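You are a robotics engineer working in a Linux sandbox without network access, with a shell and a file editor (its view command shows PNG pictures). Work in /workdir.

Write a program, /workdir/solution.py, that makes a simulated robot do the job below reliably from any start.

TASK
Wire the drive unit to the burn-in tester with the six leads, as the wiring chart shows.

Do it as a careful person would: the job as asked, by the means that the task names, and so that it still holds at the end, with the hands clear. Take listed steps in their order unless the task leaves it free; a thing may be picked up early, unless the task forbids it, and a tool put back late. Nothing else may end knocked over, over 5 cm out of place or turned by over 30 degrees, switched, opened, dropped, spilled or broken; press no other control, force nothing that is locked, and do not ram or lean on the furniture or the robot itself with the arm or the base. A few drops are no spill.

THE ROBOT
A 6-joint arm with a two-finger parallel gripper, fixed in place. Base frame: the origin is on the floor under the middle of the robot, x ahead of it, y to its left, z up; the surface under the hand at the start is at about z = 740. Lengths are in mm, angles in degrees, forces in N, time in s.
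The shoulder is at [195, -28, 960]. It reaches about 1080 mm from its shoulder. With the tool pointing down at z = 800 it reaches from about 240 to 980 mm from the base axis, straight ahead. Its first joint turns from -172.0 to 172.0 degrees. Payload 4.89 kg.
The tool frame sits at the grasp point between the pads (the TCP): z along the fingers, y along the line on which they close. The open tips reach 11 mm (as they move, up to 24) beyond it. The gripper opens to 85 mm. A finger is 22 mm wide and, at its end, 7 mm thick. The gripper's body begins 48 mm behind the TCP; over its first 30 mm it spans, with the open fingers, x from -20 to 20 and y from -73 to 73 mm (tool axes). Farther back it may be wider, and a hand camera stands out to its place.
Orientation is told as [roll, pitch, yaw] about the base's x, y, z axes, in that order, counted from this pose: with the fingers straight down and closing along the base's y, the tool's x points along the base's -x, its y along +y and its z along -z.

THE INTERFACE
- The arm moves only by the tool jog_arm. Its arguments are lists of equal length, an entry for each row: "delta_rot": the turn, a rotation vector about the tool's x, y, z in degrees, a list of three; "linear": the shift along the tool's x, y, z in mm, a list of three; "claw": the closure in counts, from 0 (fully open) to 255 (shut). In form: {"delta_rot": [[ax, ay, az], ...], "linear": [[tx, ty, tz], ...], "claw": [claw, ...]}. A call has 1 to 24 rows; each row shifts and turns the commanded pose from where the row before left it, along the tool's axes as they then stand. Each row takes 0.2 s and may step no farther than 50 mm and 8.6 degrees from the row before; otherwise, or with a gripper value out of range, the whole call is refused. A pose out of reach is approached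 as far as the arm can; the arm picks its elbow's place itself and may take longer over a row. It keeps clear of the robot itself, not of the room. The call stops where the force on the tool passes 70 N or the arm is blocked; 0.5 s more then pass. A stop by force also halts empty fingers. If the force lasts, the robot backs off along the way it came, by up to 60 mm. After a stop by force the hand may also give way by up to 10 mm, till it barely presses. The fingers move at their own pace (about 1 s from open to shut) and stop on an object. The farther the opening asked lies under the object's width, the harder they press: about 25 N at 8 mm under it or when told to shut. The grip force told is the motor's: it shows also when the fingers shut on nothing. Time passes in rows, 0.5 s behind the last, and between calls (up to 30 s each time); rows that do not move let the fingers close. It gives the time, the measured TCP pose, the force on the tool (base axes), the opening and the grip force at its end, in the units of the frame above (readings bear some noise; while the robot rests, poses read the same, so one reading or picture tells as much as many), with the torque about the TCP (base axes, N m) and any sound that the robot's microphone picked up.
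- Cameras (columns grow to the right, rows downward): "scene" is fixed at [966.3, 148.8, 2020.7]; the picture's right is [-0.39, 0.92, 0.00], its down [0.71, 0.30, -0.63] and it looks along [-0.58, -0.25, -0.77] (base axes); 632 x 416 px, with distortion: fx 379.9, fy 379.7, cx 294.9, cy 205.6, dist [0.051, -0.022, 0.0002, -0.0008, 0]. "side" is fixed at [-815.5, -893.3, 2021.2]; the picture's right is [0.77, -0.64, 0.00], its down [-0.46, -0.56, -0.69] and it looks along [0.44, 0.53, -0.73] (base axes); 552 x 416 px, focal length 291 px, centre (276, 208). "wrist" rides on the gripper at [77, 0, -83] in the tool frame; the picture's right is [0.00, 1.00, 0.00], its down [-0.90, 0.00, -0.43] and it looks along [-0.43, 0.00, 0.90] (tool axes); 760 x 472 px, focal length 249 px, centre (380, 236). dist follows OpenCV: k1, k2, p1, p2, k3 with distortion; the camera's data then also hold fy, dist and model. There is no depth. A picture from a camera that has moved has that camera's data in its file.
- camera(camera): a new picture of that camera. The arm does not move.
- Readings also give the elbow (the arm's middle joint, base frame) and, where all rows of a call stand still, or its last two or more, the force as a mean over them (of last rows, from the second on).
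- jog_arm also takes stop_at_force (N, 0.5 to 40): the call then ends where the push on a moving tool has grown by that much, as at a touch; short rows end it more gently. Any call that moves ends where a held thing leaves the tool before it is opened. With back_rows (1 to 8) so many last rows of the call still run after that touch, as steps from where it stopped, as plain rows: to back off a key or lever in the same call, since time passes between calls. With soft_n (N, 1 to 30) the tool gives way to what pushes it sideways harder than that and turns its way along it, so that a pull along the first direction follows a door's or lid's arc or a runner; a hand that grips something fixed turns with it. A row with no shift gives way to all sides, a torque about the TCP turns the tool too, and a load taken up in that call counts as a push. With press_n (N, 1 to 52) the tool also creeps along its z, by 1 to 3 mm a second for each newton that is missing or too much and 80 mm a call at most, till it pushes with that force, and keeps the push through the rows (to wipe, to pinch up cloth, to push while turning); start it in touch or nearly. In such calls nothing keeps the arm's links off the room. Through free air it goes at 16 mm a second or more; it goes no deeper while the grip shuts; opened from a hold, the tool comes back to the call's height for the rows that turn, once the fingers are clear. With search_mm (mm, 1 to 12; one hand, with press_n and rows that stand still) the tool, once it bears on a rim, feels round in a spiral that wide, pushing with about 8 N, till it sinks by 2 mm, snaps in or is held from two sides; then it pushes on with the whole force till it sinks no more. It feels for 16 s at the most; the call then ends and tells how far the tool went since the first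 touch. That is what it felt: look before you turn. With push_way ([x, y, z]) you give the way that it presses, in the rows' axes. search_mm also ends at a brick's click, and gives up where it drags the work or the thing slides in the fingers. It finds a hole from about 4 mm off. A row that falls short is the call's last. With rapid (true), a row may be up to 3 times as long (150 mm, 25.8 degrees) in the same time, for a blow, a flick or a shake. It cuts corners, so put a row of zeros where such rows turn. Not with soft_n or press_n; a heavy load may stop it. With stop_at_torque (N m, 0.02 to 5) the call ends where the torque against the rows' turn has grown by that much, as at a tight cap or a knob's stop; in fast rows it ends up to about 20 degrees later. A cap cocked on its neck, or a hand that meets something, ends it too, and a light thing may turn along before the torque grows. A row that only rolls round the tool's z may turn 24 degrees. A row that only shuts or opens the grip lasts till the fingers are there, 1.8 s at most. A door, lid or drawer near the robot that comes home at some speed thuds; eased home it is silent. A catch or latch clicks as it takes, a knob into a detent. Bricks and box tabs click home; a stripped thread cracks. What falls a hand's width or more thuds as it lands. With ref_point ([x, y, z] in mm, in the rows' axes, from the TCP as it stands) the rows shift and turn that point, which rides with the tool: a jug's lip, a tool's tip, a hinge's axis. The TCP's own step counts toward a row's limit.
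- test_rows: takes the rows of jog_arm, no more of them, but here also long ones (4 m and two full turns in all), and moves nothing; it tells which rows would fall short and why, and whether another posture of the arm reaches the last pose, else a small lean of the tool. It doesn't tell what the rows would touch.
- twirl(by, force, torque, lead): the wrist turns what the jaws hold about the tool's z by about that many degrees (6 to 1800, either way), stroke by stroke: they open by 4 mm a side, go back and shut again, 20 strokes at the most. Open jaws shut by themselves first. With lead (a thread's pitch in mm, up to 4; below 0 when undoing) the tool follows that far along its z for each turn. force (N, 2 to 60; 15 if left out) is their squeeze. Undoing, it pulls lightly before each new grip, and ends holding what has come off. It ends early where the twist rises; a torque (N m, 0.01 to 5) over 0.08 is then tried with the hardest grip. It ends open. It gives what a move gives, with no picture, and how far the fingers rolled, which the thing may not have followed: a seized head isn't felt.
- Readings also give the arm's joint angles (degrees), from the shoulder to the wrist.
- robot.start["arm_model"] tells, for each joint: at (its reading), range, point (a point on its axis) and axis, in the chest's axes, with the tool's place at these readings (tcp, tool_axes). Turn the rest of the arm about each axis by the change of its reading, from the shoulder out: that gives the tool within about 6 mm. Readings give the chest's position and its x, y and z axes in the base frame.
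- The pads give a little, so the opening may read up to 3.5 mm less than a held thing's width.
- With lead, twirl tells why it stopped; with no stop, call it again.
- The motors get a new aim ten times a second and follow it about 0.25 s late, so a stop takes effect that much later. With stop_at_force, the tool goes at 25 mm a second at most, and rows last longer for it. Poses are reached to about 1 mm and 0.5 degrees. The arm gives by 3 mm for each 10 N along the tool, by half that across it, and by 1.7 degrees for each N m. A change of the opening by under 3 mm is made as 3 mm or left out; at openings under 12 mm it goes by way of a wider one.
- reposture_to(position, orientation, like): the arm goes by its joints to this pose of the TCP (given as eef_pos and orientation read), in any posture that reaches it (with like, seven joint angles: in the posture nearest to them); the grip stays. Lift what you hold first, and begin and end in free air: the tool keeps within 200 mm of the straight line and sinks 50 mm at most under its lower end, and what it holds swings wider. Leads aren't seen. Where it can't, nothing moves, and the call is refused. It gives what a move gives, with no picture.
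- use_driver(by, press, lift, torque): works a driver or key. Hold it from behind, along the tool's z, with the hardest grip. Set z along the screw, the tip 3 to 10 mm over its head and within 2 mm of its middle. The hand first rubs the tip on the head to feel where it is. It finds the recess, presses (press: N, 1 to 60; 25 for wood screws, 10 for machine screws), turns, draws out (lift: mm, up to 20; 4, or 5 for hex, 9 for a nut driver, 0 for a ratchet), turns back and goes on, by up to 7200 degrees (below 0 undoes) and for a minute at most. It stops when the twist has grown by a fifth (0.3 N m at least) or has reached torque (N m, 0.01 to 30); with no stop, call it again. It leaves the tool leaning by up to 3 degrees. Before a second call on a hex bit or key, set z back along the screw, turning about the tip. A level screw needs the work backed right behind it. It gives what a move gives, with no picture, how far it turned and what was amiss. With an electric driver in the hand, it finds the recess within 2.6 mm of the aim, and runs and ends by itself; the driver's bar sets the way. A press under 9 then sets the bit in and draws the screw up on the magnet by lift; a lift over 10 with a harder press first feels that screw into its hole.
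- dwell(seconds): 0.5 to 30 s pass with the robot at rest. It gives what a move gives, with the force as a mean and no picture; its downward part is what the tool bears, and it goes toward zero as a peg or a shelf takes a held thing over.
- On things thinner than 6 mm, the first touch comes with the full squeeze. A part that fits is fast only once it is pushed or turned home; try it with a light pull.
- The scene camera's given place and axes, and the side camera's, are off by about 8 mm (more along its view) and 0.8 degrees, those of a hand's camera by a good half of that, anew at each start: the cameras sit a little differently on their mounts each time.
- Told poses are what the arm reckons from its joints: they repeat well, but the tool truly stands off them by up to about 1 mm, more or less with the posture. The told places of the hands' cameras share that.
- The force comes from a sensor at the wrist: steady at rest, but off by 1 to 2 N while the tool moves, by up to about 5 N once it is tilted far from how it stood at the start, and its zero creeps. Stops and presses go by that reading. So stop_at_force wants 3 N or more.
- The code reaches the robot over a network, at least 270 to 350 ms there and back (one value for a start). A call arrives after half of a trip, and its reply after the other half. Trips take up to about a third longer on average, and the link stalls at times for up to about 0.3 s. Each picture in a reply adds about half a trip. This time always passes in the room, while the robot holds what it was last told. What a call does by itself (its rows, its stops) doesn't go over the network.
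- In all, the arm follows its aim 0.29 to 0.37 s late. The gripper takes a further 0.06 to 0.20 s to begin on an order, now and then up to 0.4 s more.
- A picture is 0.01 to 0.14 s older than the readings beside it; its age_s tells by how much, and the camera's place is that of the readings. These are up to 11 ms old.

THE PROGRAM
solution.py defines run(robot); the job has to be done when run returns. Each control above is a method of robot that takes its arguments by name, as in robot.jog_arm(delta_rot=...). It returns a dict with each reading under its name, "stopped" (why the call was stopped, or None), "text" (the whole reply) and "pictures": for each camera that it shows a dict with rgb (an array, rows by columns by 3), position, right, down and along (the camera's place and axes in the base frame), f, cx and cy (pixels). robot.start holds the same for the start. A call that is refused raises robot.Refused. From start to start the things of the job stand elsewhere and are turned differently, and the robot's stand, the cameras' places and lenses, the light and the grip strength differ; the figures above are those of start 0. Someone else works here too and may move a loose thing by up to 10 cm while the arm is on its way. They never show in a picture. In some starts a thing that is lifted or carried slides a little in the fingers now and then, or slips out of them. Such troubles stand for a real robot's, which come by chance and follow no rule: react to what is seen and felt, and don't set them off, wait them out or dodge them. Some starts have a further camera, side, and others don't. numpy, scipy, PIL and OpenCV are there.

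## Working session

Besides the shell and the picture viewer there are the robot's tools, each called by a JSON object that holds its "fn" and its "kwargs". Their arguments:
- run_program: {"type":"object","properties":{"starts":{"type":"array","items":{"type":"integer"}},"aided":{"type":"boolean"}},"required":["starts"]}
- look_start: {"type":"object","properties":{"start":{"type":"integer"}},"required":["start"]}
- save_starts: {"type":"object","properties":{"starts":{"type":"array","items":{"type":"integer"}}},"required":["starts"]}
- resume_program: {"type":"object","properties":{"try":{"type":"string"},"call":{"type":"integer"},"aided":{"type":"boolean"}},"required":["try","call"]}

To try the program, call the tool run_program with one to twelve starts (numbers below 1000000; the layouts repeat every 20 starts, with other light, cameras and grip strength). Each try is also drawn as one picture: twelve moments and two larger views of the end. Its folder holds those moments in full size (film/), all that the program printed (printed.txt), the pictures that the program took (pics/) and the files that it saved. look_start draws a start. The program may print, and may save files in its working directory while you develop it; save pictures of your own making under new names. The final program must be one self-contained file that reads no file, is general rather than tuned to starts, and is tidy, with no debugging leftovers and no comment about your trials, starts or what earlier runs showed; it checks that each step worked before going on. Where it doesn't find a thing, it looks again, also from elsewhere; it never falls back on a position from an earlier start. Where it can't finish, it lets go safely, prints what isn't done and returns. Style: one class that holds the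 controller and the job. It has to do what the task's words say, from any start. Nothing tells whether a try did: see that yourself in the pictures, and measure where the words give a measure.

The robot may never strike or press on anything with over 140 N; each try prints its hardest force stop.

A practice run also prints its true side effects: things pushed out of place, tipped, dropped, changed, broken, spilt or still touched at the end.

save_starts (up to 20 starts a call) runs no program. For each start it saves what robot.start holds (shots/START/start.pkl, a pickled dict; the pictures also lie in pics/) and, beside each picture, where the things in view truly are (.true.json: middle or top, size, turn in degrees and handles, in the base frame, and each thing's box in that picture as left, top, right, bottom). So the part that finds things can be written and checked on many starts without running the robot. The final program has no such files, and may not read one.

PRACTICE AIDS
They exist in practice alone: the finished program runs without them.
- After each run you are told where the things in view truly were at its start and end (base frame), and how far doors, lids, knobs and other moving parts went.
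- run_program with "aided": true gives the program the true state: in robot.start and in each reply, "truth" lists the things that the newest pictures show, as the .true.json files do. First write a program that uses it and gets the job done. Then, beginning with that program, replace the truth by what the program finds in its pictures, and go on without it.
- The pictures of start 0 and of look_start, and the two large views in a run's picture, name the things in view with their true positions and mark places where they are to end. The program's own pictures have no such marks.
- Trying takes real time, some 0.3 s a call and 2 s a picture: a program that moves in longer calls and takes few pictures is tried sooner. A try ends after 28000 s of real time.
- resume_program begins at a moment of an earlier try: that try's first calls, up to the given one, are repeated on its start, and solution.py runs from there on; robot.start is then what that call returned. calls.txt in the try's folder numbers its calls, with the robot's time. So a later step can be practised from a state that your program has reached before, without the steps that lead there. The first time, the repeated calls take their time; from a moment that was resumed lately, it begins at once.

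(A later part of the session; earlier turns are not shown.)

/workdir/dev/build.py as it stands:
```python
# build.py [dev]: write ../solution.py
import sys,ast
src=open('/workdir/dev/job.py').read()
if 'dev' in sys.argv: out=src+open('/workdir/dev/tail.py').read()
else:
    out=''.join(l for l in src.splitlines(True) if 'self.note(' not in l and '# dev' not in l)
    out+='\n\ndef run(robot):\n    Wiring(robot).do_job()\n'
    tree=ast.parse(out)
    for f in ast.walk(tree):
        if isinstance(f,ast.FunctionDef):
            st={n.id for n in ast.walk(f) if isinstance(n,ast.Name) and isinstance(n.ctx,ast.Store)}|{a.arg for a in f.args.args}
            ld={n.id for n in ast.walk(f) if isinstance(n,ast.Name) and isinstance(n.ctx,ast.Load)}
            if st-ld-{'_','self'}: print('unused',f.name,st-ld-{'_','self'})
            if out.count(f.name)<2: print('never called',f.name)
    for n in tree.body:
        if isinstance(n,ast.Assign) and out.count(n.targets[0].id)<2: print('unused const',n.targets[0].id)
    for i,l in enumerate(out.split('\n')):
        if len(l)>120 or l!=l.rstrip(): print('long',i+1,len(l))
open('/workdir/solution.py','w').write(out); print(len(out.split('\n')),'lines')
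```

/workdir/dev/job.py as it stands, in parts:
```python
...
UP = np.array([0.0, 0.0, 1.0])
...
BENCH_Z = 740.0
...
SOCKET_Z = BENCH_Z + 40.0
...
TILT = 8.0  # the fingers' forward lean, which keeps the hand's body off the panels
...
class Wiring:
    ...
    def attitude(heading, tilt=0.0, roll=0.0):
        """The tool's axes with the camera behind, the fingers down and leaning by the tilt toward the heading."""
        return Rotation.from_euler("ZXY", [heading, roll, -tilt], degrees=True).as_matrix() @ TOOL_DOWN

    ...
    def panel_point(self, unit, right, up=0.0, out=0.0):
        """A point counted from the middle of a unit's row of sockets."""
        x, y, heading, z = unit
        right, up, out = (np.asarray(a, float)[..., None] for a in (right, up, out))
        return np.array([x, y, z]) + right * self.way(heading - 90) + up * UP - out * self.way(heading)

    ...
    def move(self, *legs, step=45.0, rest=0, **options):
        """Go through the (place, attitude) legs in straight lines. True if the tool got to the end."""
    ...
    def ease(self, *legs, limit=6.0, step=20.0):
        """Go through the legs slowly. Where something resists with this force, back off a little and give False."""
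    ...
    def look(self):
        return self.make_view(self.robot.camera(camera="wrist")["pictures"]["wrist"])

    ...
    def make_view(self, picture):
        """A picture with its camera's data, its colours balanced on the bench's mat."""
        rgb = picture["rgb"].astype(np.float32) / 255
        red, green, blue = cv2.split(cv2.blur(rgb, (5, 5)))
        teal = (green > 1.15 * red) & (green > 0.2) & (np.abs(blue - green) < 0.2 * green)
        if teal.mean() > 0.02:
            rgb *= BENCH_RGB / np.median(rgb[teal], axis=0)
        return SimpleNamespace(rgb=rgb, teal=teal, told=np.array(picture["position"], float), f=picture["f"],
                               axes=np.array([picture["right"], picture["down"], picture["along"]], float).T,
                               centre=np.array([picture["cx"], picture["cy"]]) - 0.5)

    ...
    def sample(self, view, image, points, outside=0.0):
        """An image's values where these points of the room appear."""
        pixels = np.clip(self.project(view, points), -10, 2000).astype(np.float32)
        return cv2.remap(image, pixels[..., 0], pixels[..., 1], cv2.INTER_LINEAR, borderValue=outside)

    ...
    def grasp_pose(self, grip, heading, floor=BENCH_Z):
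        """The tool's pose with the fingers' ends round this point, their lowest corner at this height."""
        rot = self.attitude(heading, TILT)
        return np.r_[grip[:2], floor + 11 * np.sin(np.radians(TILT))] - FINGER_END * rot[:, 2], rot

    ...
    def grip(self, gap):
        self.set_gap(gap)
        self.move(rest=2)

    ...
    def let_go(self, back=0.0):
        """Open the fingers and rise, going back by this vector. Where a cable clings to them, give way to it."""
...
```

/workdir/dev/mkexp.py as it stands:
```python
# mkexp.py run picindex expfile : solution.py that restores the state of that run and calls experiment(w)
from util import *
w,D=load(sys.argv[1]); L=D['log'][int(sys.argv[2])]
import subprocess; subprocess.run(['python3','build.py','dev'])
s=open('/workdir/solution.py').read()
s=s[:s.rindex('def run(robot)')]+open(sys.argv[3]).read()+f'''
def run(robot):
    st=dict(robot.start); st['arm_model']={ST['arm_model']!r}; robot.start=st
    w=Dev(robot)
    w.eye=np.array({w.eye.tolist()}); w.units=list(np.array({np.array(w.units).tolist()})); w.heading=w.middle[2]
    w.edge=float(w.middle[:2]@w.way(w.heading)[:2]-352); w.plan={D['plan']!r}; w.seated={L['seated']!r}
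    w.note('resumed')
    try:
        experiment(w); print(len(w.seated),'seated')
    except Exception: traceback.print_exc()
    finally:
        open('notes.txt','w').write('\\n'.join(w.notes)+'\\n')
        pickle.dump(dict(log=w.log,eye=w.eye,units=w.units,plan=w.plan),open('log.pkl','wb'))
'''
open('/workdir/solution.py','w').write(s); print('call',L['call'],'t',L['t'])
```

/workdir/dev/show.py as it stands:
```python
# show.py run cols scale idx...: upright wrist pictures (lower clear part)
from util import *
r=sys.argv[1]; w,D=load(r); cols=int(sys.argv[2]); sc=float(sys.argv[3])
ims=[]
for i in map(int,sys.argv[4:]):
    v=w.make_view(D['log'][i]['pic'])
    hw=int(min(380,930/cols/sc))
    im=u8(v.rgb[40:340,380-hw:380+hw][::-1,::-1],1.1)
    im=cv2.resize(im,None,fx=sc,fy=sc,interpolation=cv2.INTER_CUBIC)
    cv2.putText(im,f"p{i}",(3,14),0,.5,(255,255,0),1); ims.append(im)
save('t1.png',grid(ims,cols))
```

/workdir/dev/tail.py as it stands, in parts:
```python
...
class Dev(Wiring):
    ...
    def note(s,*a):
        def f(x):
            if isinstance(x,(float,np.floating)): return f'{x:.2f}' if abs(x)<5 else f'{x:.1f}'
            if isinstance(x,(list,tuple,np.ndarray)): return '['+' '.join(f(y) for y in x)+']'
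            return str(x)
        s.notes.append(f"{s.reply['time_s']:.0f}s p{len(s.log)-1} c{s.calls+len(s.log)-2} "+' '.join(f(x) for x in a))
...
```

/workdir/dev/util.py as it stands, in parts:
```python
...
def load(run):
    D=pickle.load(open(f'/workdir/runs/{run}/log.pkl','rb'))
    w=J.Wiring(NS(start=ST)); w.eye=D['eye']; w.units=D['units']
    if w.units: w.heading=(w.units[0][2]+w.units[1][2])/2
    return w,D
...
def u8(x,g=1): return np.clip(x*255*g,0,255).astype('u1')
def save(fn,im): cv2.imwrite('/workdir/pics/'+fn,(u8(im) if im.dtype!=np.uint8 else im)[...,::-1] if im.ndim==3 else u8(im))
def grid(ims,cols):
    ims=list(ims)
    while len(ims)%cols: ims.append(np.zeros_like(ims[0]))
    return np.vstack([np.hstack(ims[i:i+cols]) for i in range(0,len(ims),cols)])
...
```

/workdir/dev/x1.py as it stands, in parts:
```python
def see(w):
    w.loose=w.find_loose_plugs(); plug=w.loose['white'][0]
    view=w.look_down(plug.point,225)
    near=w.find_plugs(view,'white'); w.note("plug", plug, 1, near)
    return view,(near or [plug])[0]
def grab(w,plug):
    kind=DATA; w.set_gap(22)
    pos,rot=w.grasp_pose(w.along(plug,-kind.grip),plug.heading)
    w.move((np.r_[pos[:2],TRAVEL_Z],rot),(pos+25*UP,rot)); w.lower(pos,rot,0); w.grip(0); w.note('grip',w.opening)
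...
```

View /workdir/pics/t1.png

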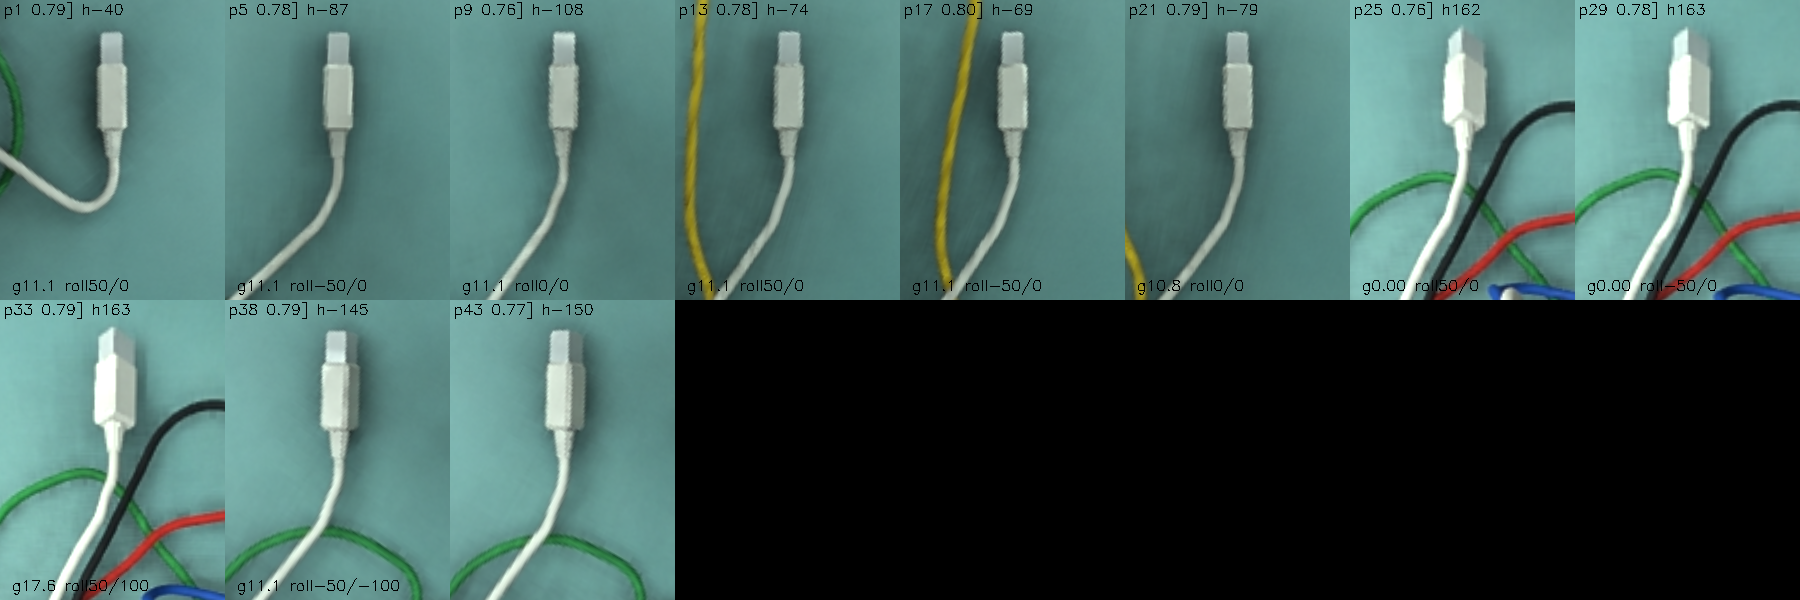

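View /workdir/pics/seq.png

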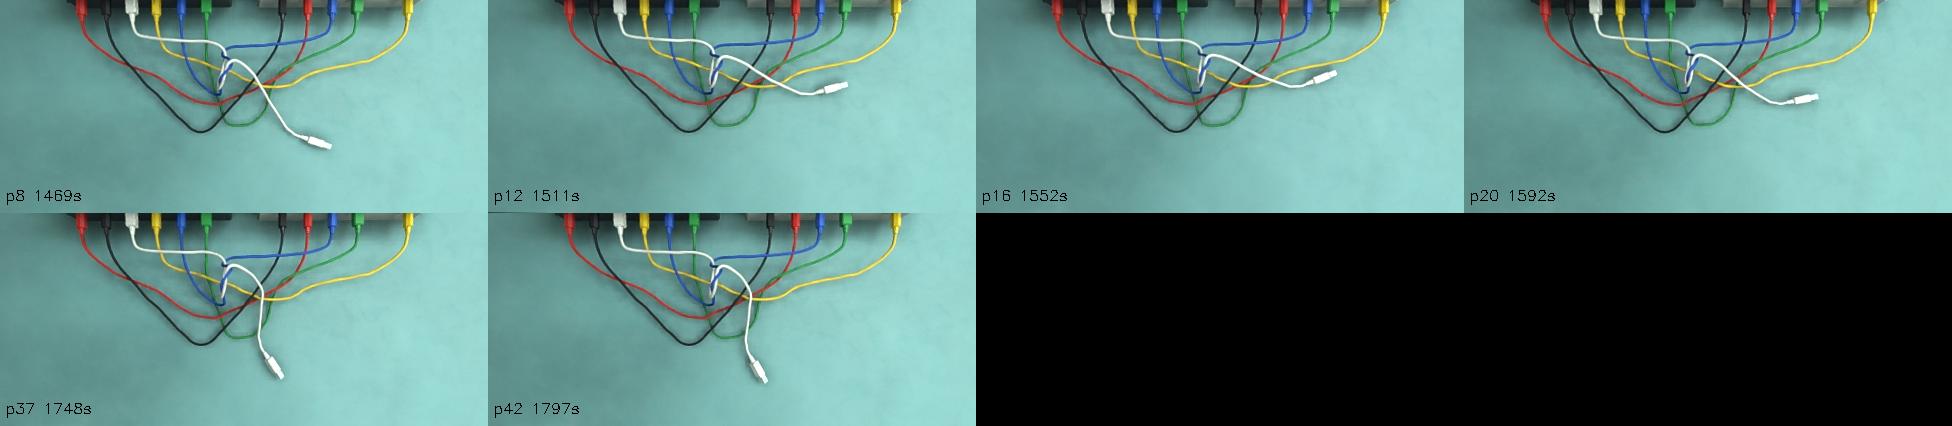

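```bash
cd /workdir/dev; ls ../runs | tr '\n' ' '; cat > t22.py <<'E'
from util import *
import os
runs={}
for d in sorted(glob.glob('/workdir/runs/01[5-8]_*')):
    runs[int(d.split('start')[1])%20]=os.path.basename(d)
print(runs)
ims=[]
for k in map(int,sys.argv[1:]):
    w,D=load(runs[k]); L=[L for i,L in enumerate(D['log']) if i>6 and L['pic']['position'][2]>1070][0]
    v=w.make_view(L['pic'])
    R,O=np.meshgrid(np.arange(-420,420,.9),np.arange(50,360,.9))
    im=u8(w.sample(v,v.rgb,w.panel_point(w.middle,R,-34,O)),1.1).copy()
    o=[l for l in open(f'/workdir/runs/{runs[k]}/notes.txt') if ' order ' in l][0].split('order')[1].strip()
    cv2.putText(im,f"{k} {o}",(5,20),0,.6,(0,0,0),1); ims.append(im)
save('t1.png',grid(ims,2))
E
python3 t22.py 0 1 2 3 4 5 6 7 8 9; cp ../pics/t1.png ../pics/t2.png; python3 t22.py 10 11 12 13 14 15 16 17 18 19
```

```text
002_start3 003_start3 004_start3 005_start3 006_start3 007_start0 007_start1 007_start10 007_start11 007_start12 007_start15 007_start17 007_start2 007_start4 007_start6 007_start7 007_start8 008_start12 009_start1 009_start12 009_start2 009_start7 010_start0 010_start1 010_start12 010_start8 011_start4 012_start105 012_start109 012_start113 012_start114 013_start4 014_start116 014_start118 015_start102 015_start111 015_start112 015_start115 015_start117 015_start119 015_start136 015_start138 016_start202 016_start205 016_start209 016_start211 016_start213 016_start214 016_start215 016_start217 017_start300 017_start301 017_start303 017_start304 017_start306 017_start307 017_start308 017_start310 018_start302 018_start309 018_start312 018_start316 018_start318 018_start319 018_start322 018_start323 018_start326 018_start331 022_start916 022_start932 022_start936 023_start932 023_start946 024_start909 024_start932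 025_start909 {2: '018_start322', 11: '018_start331', 12: '018_start312', 15: '016_start215', 17: '016_start217', 19: '018_start319', 16: '018_start316', 18: '018_start318', 5: '016_start205', 9: '018_start309', 13: '016_start213', 14: '016_start214', 0: '017_start300', 1: '017_start301', 3: '018_start323', 4: '017_start304', 6: '018_start326', 7: '017_start307', 8: '017_start308', 10: '017_start310'}
{2: '018_start322', 11: '018_start331', 12: '018_start312', 15: '016_start215', 17: '016_start217', 19: '018_start319', 16: '018_start316', 18: '018_start318', 5: '016_start205', 9: '018_start309', 13: '016_start213', 14: '016_start214', 0: '017_start300', 1: '017_start301', 3: '018_start323', 4: '017_start304', 6: '018_start326', 7: '017_start307', 8: '017_start308', 10: '017_start310'}
```

View /workdir/pics/t2.png

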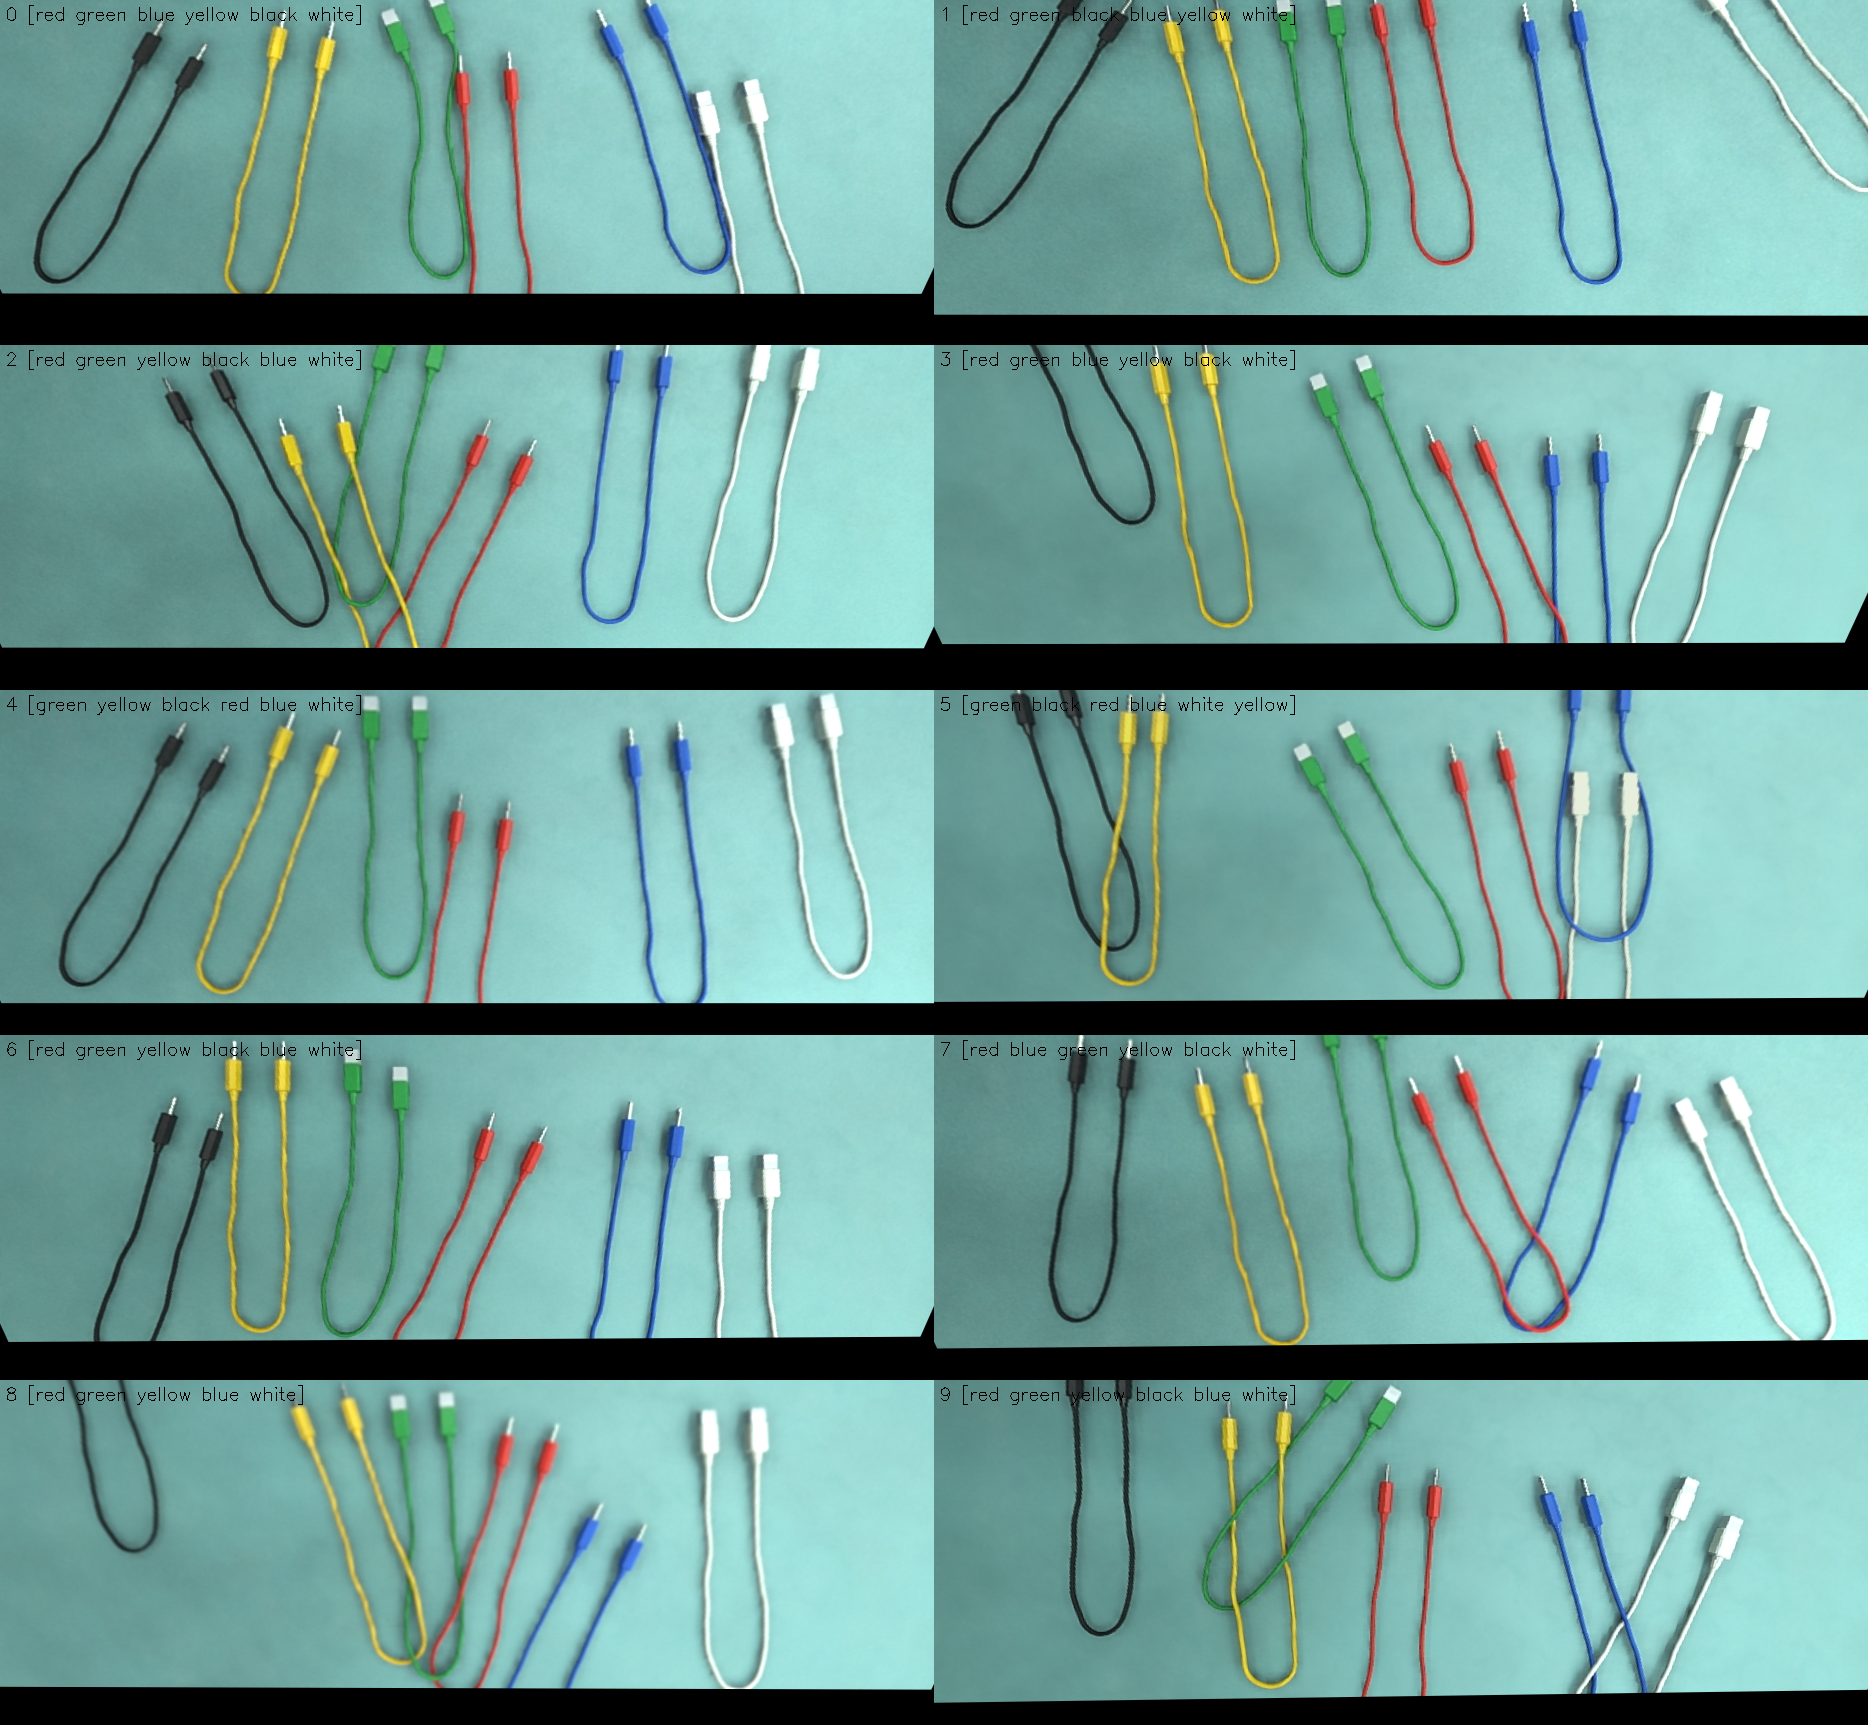

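View /workdir/pics/t1.png

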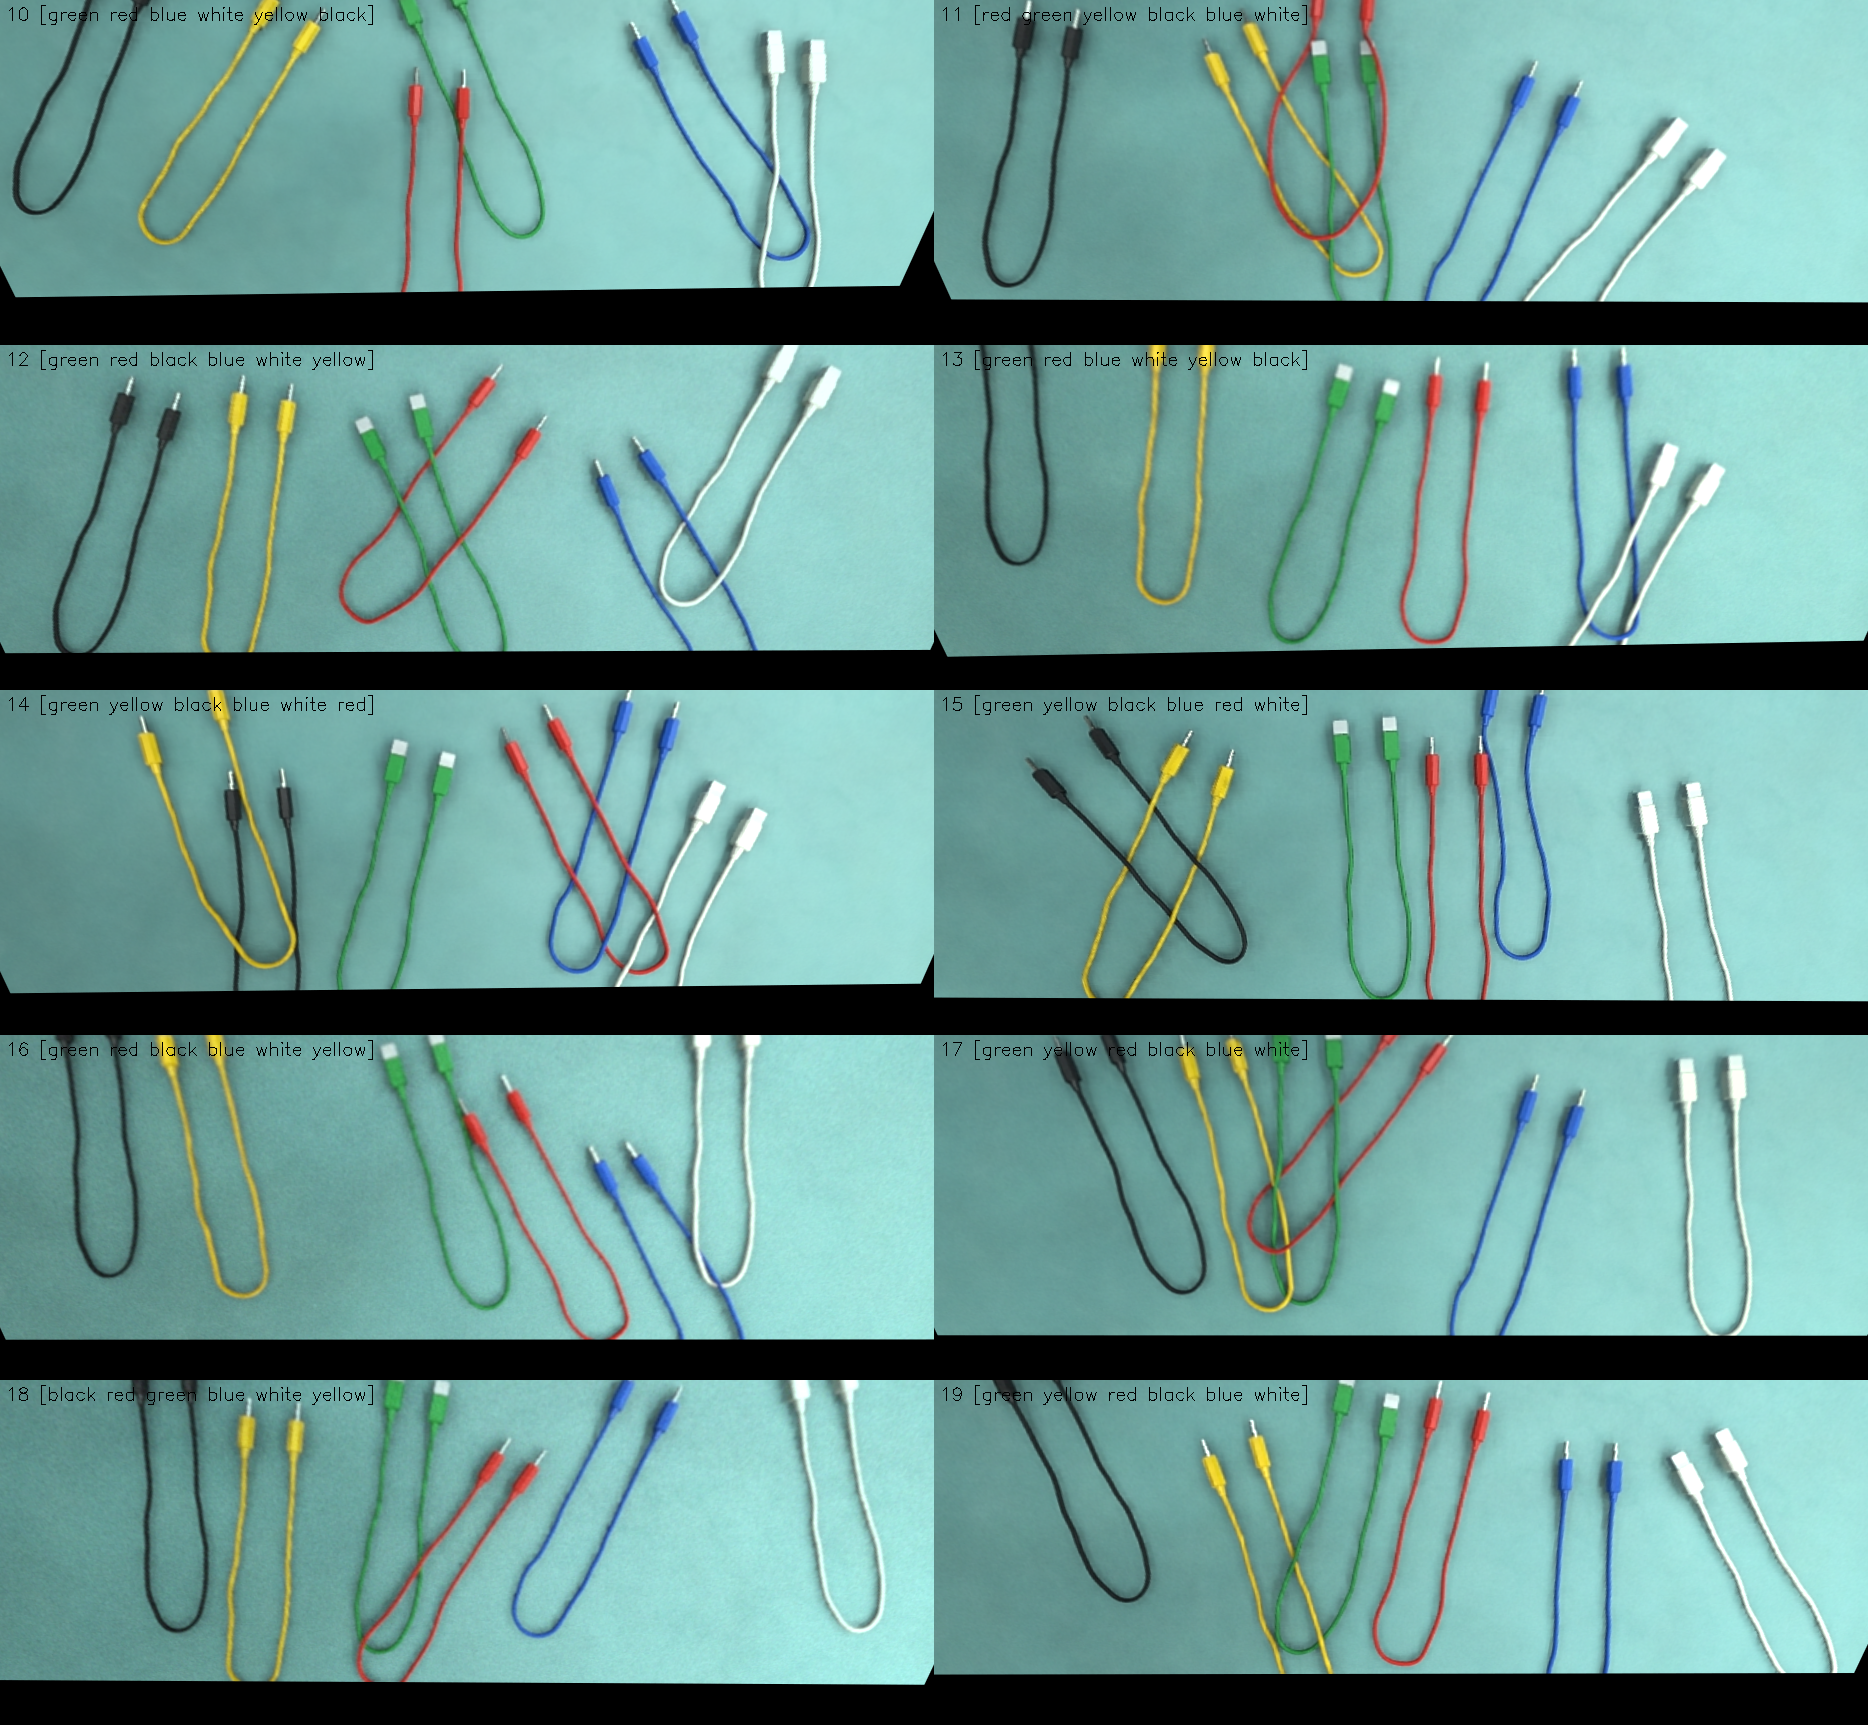

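```bash
cd /workdir/dev; cat > t23.py <<'E'
import glob,os,re,collections,sys
rows=[]
for d in sorted(glob.glob('/workdir/runs/0*')):
    n=int(os.path.basename(d)[:3])
    if n<int(sys.argv[1]) or n==25 or not os.path.exists(d+'/notes.txt'): continue
    steps=collections.OrderedDict(); col=None; odd=[]
    for l in open(d+'/notes.txt'):
        t=l.split()
        if len(t)<5: continue
        if t[3]=='plug': col=t[4][1:]; steps[col]=steps.get(col,0)+1
        if t[3]=='grip' and col in('white','green') and abs(float(t[4])-14)>.4: odd.append(col[0]+t[4])
    s=int(d.split('start')[1])
    rows.append((s%20,os.path.basename(d),sum(steps.values()),' '.join(f'{k[:3]}{v}' for k,v in steps.items()),' '.join(odd[:8])))
for r in sorted(rows): print(*r)
E
python3 t23.py 12; python3 show.py 025_start909 4 2.0 2 3 6 7 14 15 35 36
```

```text
0 017_start300 19 red3 gre4 bla2 blu2 yel5 whi3 
1 017_start301 16 red2 gre3 bla2 blu4 yel2 whi3 
2 015_start102 29 bla2 red7 blu2 gre3 whi2 yel13 
2 016_start202 73 red2 bla3 gre5 blu9 yel52 whi2 
2 018_start302 31 red2 bla4 gre3 blu3 yel17 whi2 
2 018_start322 18 red2 bla4 blu2 gre3 yel5 whi2 
3 017_start303 25 red3 gre2 blu4 yel9 bla4 whi3 
3 018_start323 19 red3 gre2 blu3 yel4 bla4 whi3 
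4 013_start4 10 gre2 red2 blu2 bla2 whi2 
4 017_start304 13 gre2 yel2 bla2 red3 blu2 whi2 
5 012_start105 26 bla2 red2 gre2 blu6 whi9 yel5 
5 016_start205 21 gre2 bla2 red3 blu5 whi4 yel5 
6 017_start306 26 red2 gre3 yel9 bla2 whi6 blu4 
6 018_start326 16 red2 gre3 yel5 bla2 blu2 whi2 
6 023_start946 16 red3 gre3 yel4 bla2 blu2 whi2 
7 017_start307 18 red3 blu3 gre4 yel4 bla2 whi2 
8 017_start308 16 bla2 red2 gre4 yel4 blu2 whi2 
9 012_start109 42 gre2 yel8 bla2 red9 blu16 whi5 
9 016_start209 19 gre2 yel6 bla2 red2 blu2 whi5 w16.0 w16.5
9 018_start309 32 red2 gre3 yel6 bla3 blu3 whi15 w16.7 w16.7 w16.7 w16.7 w16.7 w11.2 w11.2 w15.1
9 024_start909 100 red2 gre3 yel10 bla4 blu3 whi78 w17.6 w17.6 w17.6 w10.8 w11.1 w11.1 w11.1 w11.1
10 017_start310 13 gre2 red2 blu2 yel2 bla3 whi2 
11 015_start111 25 red4 gre3 bla2 blu12 yel2 whi2 
11 016_start211 14 red2 gre2 blu4 yel2 bla2 whi2 
11 018_start331 13 red2 gre2 blu3 yel2 bla2 whi2 
12 015_start112 16 gre2 yel2 bla2 red4 blu4 whi2 
12 018_start312 16 gre2 red2 bla2 blu3 whi2 yel5 
12 022_start932 0  
12 023_start932 0  
12 024_start932 24 gre2 red2 blu3 yel7 bla2 whi8 
13 012_start113 23 gre7 yel2 red2 bla3 blu4 whi5 
13 016_start213 20 gre2 red3 blu3 yel2 whi8 bla2 w14.4
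14 012_start114 29 gre2 bla3 red2 blu6 whi10 yel6 
14 016_start214 21 gre2 blu7 yel3 whi2 red3 bla4 
15 015_start115 32 gre2 bla2 red2 yel20 blu4 whi2 
15 016_start215 17 gre2 yel3 bla3 blu3 red4 whi2 
16 014_start116 18 bla5 gre2 red7 blu4 
16 015_start136 20 bla2 gre3 red4 blu5 whi2 yel4 
16 018_start316 22 gre2 red3 bla2 blu4 whi4 yel7 
16 022_start916 22 gre2 red3 bla2 blu5 whi4 yel6 
16 022_start936 19 red3 bla2 gre2 blu4 whi2 yel6 
17 015_start117 44 gre2 blu2 yel3 bla2 whi12 red23 
17 016_start217 25 gre2 yel3 blu4 red12 bla2 whi2 
18 014_start118 18 bla5 red5 blu5 gre3 
18 015_start138 17 bla2 red3 blu2 gre4 whi2 yel4 
18 018_start318 22 bla2 red6 gre3 blu3 whi2 yel6 
19 015_start119 16 gre2 yel2 red5 bla3 blu2 whi2 
19 018_start319 16 gre2 yel2 red4 bla3 blu3 whi2 
```

```bash
cd /workdir/dev; python3 - <<'E'
from util import *
w,D=load('025_start909'); ims=[]
for i in (2,3,6,7,14,15,35,36,40,41):
    L=D['log'][i]; im=L['pic']['rgb'][170:370,280:480][::-1,::-1]
    im=cv2.resize(im,None,fx=1.8,fy=1.8,interpolation=cv2.INTER_CUBIC); cv2.putText(im,f"p{i} {L['t']:.1f} {L['opening']}",(3,14),0,.5,(255,255,0),1); ims.append(im)
save('t1.png',grid(ims,4))
E
```

```text
(no output)
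```

View /workdir/pics/t1.png

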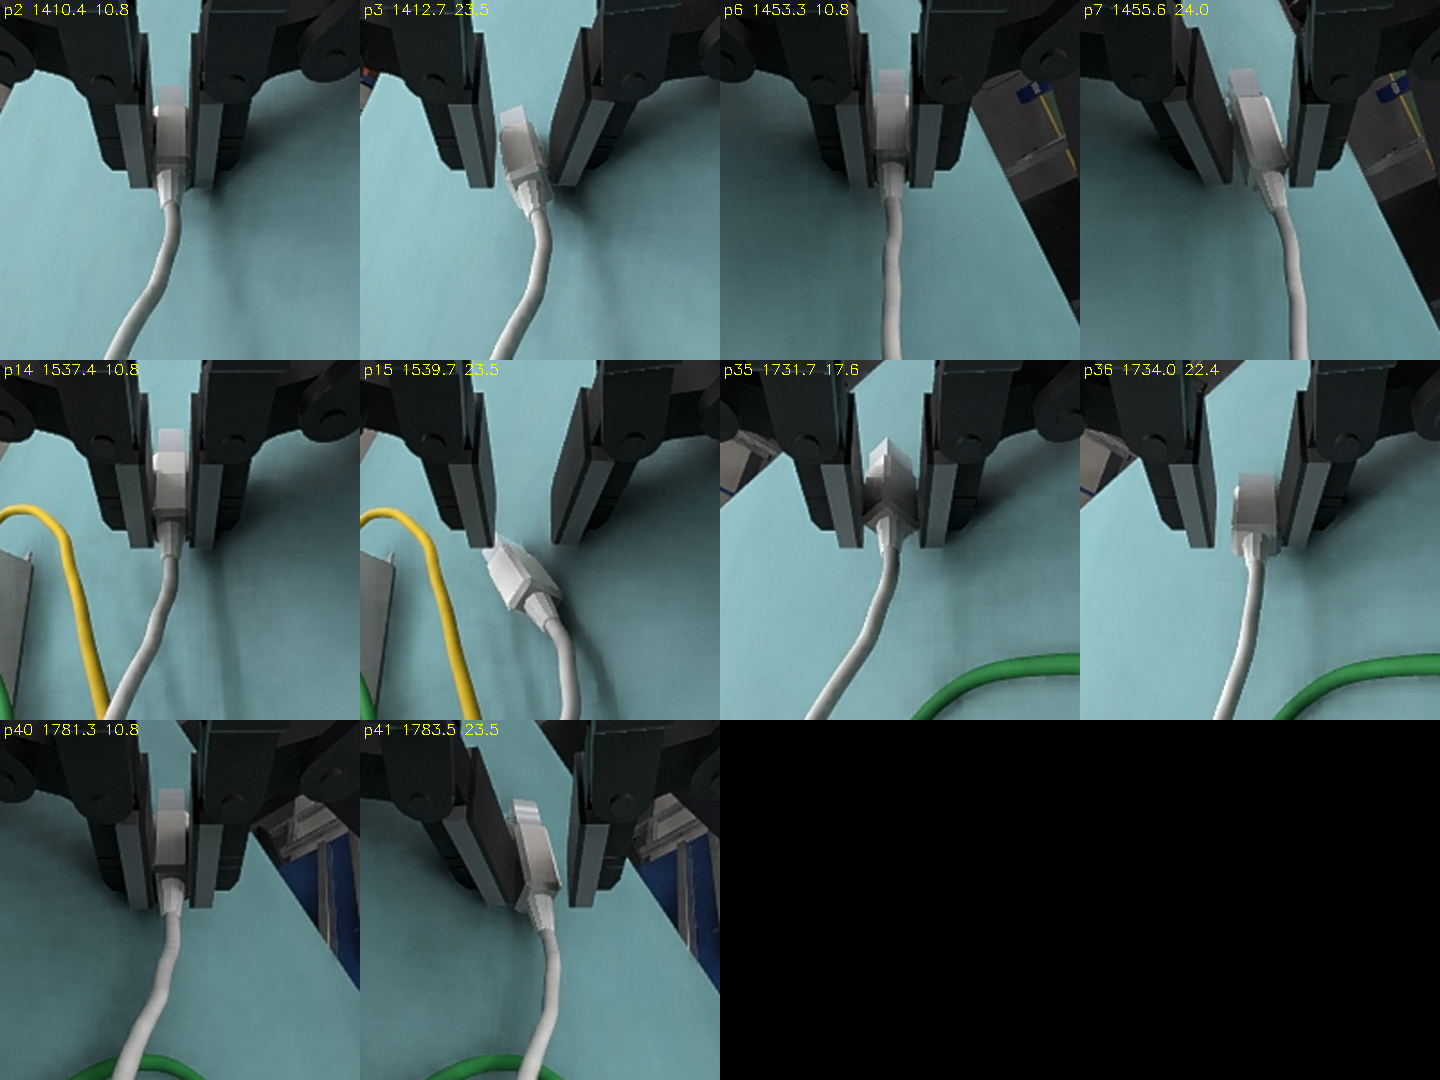

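```bash
cd /workdir/dev; sed -n 1,9p x1.py > x0.py; cat x0.py > x2.py; cat >> x2.py <<'E'
def regrip(w,right,out,roll,bias,gap):
    spot=w.panel_point(w.middle,right,BENCH_Z+6-SOCKET_Z,out); h=w.heading
    pos,rot=w.grasp_pose(spot,h)
    w.note('lay down',right,out,f'{roll}/{bias}/{gap}')
    w.ease((w.pos+56*UP,None),(pos+75*UP,rot))
    r=w.attitude(h,TILT,roll); c=spot+75*UP
    half=w.attitude(h,TILT,roll/2)
    w.move((c-18*half[:,2]-bias*r[:,2]/2,half),(c-(18+bias)*r[:,2],r),(c-18*r[:,2],r))
    w.look(); w.grip(gap); w.look(); w.grip(0); w.look(); w.note('regrip',w.opening,w.reply['joint angles'])
    w.move((c-18*half[:,2],half),(pos+75*UP,rot),(pos+25*UP,rot))
    w.move((np.r_[w.pos[:2],pos[2]-2],None),step=3,stop_at_force=3.5); w.note('touch',w.pos-pos); w.look(); w.let_go()
def experiment(w):
    for a in ((70,0,22),(-70,0,22),(70,30,22),(-70,30,22),(70,30,30),(-70,30,30)):
        view,plug=see(w); grab(w,plug); regrip(w,90,200,*a)
E
python3 mkexp.py 024_start909 183 x2.py
cat > t24.py <<'E'
# t24.py run cols: in-hand crops of all pictures taken with narrow fingers
from util import *
w,D=load(sys.argv[1]); ims=[]
for i,L in enumerate(D['log']):
    if L['opening']<40:
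        im=L['pic']['rgb'][190:350,300:460][::-1,::-1]
        im=cv2.resize(im,None,fx=1.4,fy=1.4,interpolation=cv2.INTER_CUBIC); cv2.putText(im,f"p{i} {L['t']:.0f} {L['opening']}",(3,14),0,.5,(255,255,0),1); ims.append(im)
save('t1.png',grid(ims[:48],int(sys.argv[2])))
E
```

```text
1168 lines
call 652 t 1381.5
```

{"fn": "resume_program", "kwargs": {"try": "024_start909", "call": 650}}

```text
start 909: the program ran to its end; ended at 1647 s after 132 calls; force stops 0; side effects: none; picture: runs/026_start909/film.png
truly, at the start (base frame, mm): red test lead middle [315.0, -382.0, 742.0]; red test plug middle [421.0, -473.0, 746.0], turned -140.0 degrees; red test plug middle [387.0, -502.0, 746.0], turned -140.0 degrees; black test lead middle [580.0, -266.0, 742.0]; black test plug middle [692.0, -349.0, 746.0], turned -135.0 degrees; black test plug middle [661.0, -380.0, 746.0], turned -135.0 degrees; white test lead middle [157.0, -528.0, 744.0]; white test plug middle [226.0, -656.0, 745.0], turned -157.0 degrees; white test plug middle [174.0, -659.0, 745.0], turned -156.0 degrees; yellow test lead middle [445.0, -339.0, 744.0]; yellow test plug middle [561.0, -413.0, 746.0], turned -133.0 degrees; yellow test plug middle [530.0, -452.0, 746.0], turned -139.0 degrees; blue test lead middle [178.0, -513.0, 744.0]; blue test plug middle [311.0, -569.0, 746.0], turned -117.0 degrees; blue test plug middle [284.0, -594.0, 746.0], turned -119.0 degrees; green test lead middle [474.0, -384.0, 744.0]
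truly, at the end (base frame, mm): red test lead middle [485.0, -467.0, 760.0]; red test plug middle [678.0, -417.0, 780.0], turned -135.0 degrees; red test plug middle [447.0, -647.0, 780.0], turned -135.0 degrees; black test lead middle [478.0, -448.0, 760.0]; black test plug middle [652.0, -442.0, 780.0], turned -135.0 degrees; black test plug middle [473.0, -622.0, 780.0], turned -135.0 degrees; white test lead middle [456.0, -484.0, 780.0]; white test plug middle [626.0, -467.0, 780.0], turned -132.0 degrees; white test plug middle [353.0, -520.0, 749.0], turned -135.0 degrees; yellow test lead middle [414.0, -557.0, 765.0]; yellow test plug middle [602.0, -493.0, 780.0], turned -135.0 degrees; yellow test plug middle [346.0, -749.0, 780.0], turned -135.0 degrees; blue test lead middle [459.0, -515.0, 776.0]; blue test plug middle [576.0, -518.0, 780.0], turned -135.0 degrees; blue test plug middle [422.0, -672.0, 780.0], turned -137.0 degrees; green test lead middle [417.0, -523.0, 757.0]
11 seated
```

```bash
cd /workdir/dev; grep -v " down \[\| plug " ../runs/026_start909/notes.txt | cut -c1-160; python3 t24.py 026_start909 8
```

```text
1382s p-1 c-1 resumed
1395s p1 c7 grip 10.8
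1395s p1 c7 lay down 90 200 70/0/22
1409s p4 c15 regrip 0.00 [-97.2 45.5 0.00 86.1 69.0 46.8 -73.6]
1416s p4 c17 touch [-0.42 -0.23 -0.10]
1439s p7 c29 grip 11.1
1439s p7 c29 lay down 90 200 -70/0/22
1453s p10 c37 regrip 11.1 [-53.6 50.9 0.00 117.5 207.8 154.4 -39.5]
1458s p10 c39 touch [-0.02 -0.23 22.8]
1481s p13 c51 grip 10.8
1481s p13 c51 lay down 90 200 70/30/22
1494s p16 c59 regrip 0.00 [-97.2 45.3 0.00 86.4 69.5 46.9 -73.2]
1501s p16 c61 touch [0.38 -0.03 0.10]
1526s p19 c73 grip 11.1
1526s p19 c73 lay down 90 200 -70/30/22
1540s p22 c81 regrip 2.70 [-53.7 50.7 0.00 117.6 207.6 154.1 -39.4]
1542s p22 c82 STOP stopped in row 5: the held thing left the tool; the commanded pose is now the measured one [8.0 7.4 44.4] [-0.30 0.10 1.80]
1548s p22 c83 touch [8.1 6.8 -1.90]
1572s p25 c95 grip 11.1
1572s p25 c95 lay down 90 200 70/30/30
1586s p28 c103 regrip 0.00 [-97.2 45.5 0.00 86.2 69.3 46.9 -73.4]
1593s p28 c105 touch [0.68 -0.23 0.20]
1617s p31 c117 grip 11.1
1617s p31 c117 lay down 90 200 -70/30/30
1630s p34 c125 regrip 0.00 [-53.7 50.5 0.00 117.7 207.2 154.0 -39.1]
1638s p34 c127 touch [0.48 0.17 0.30]
```

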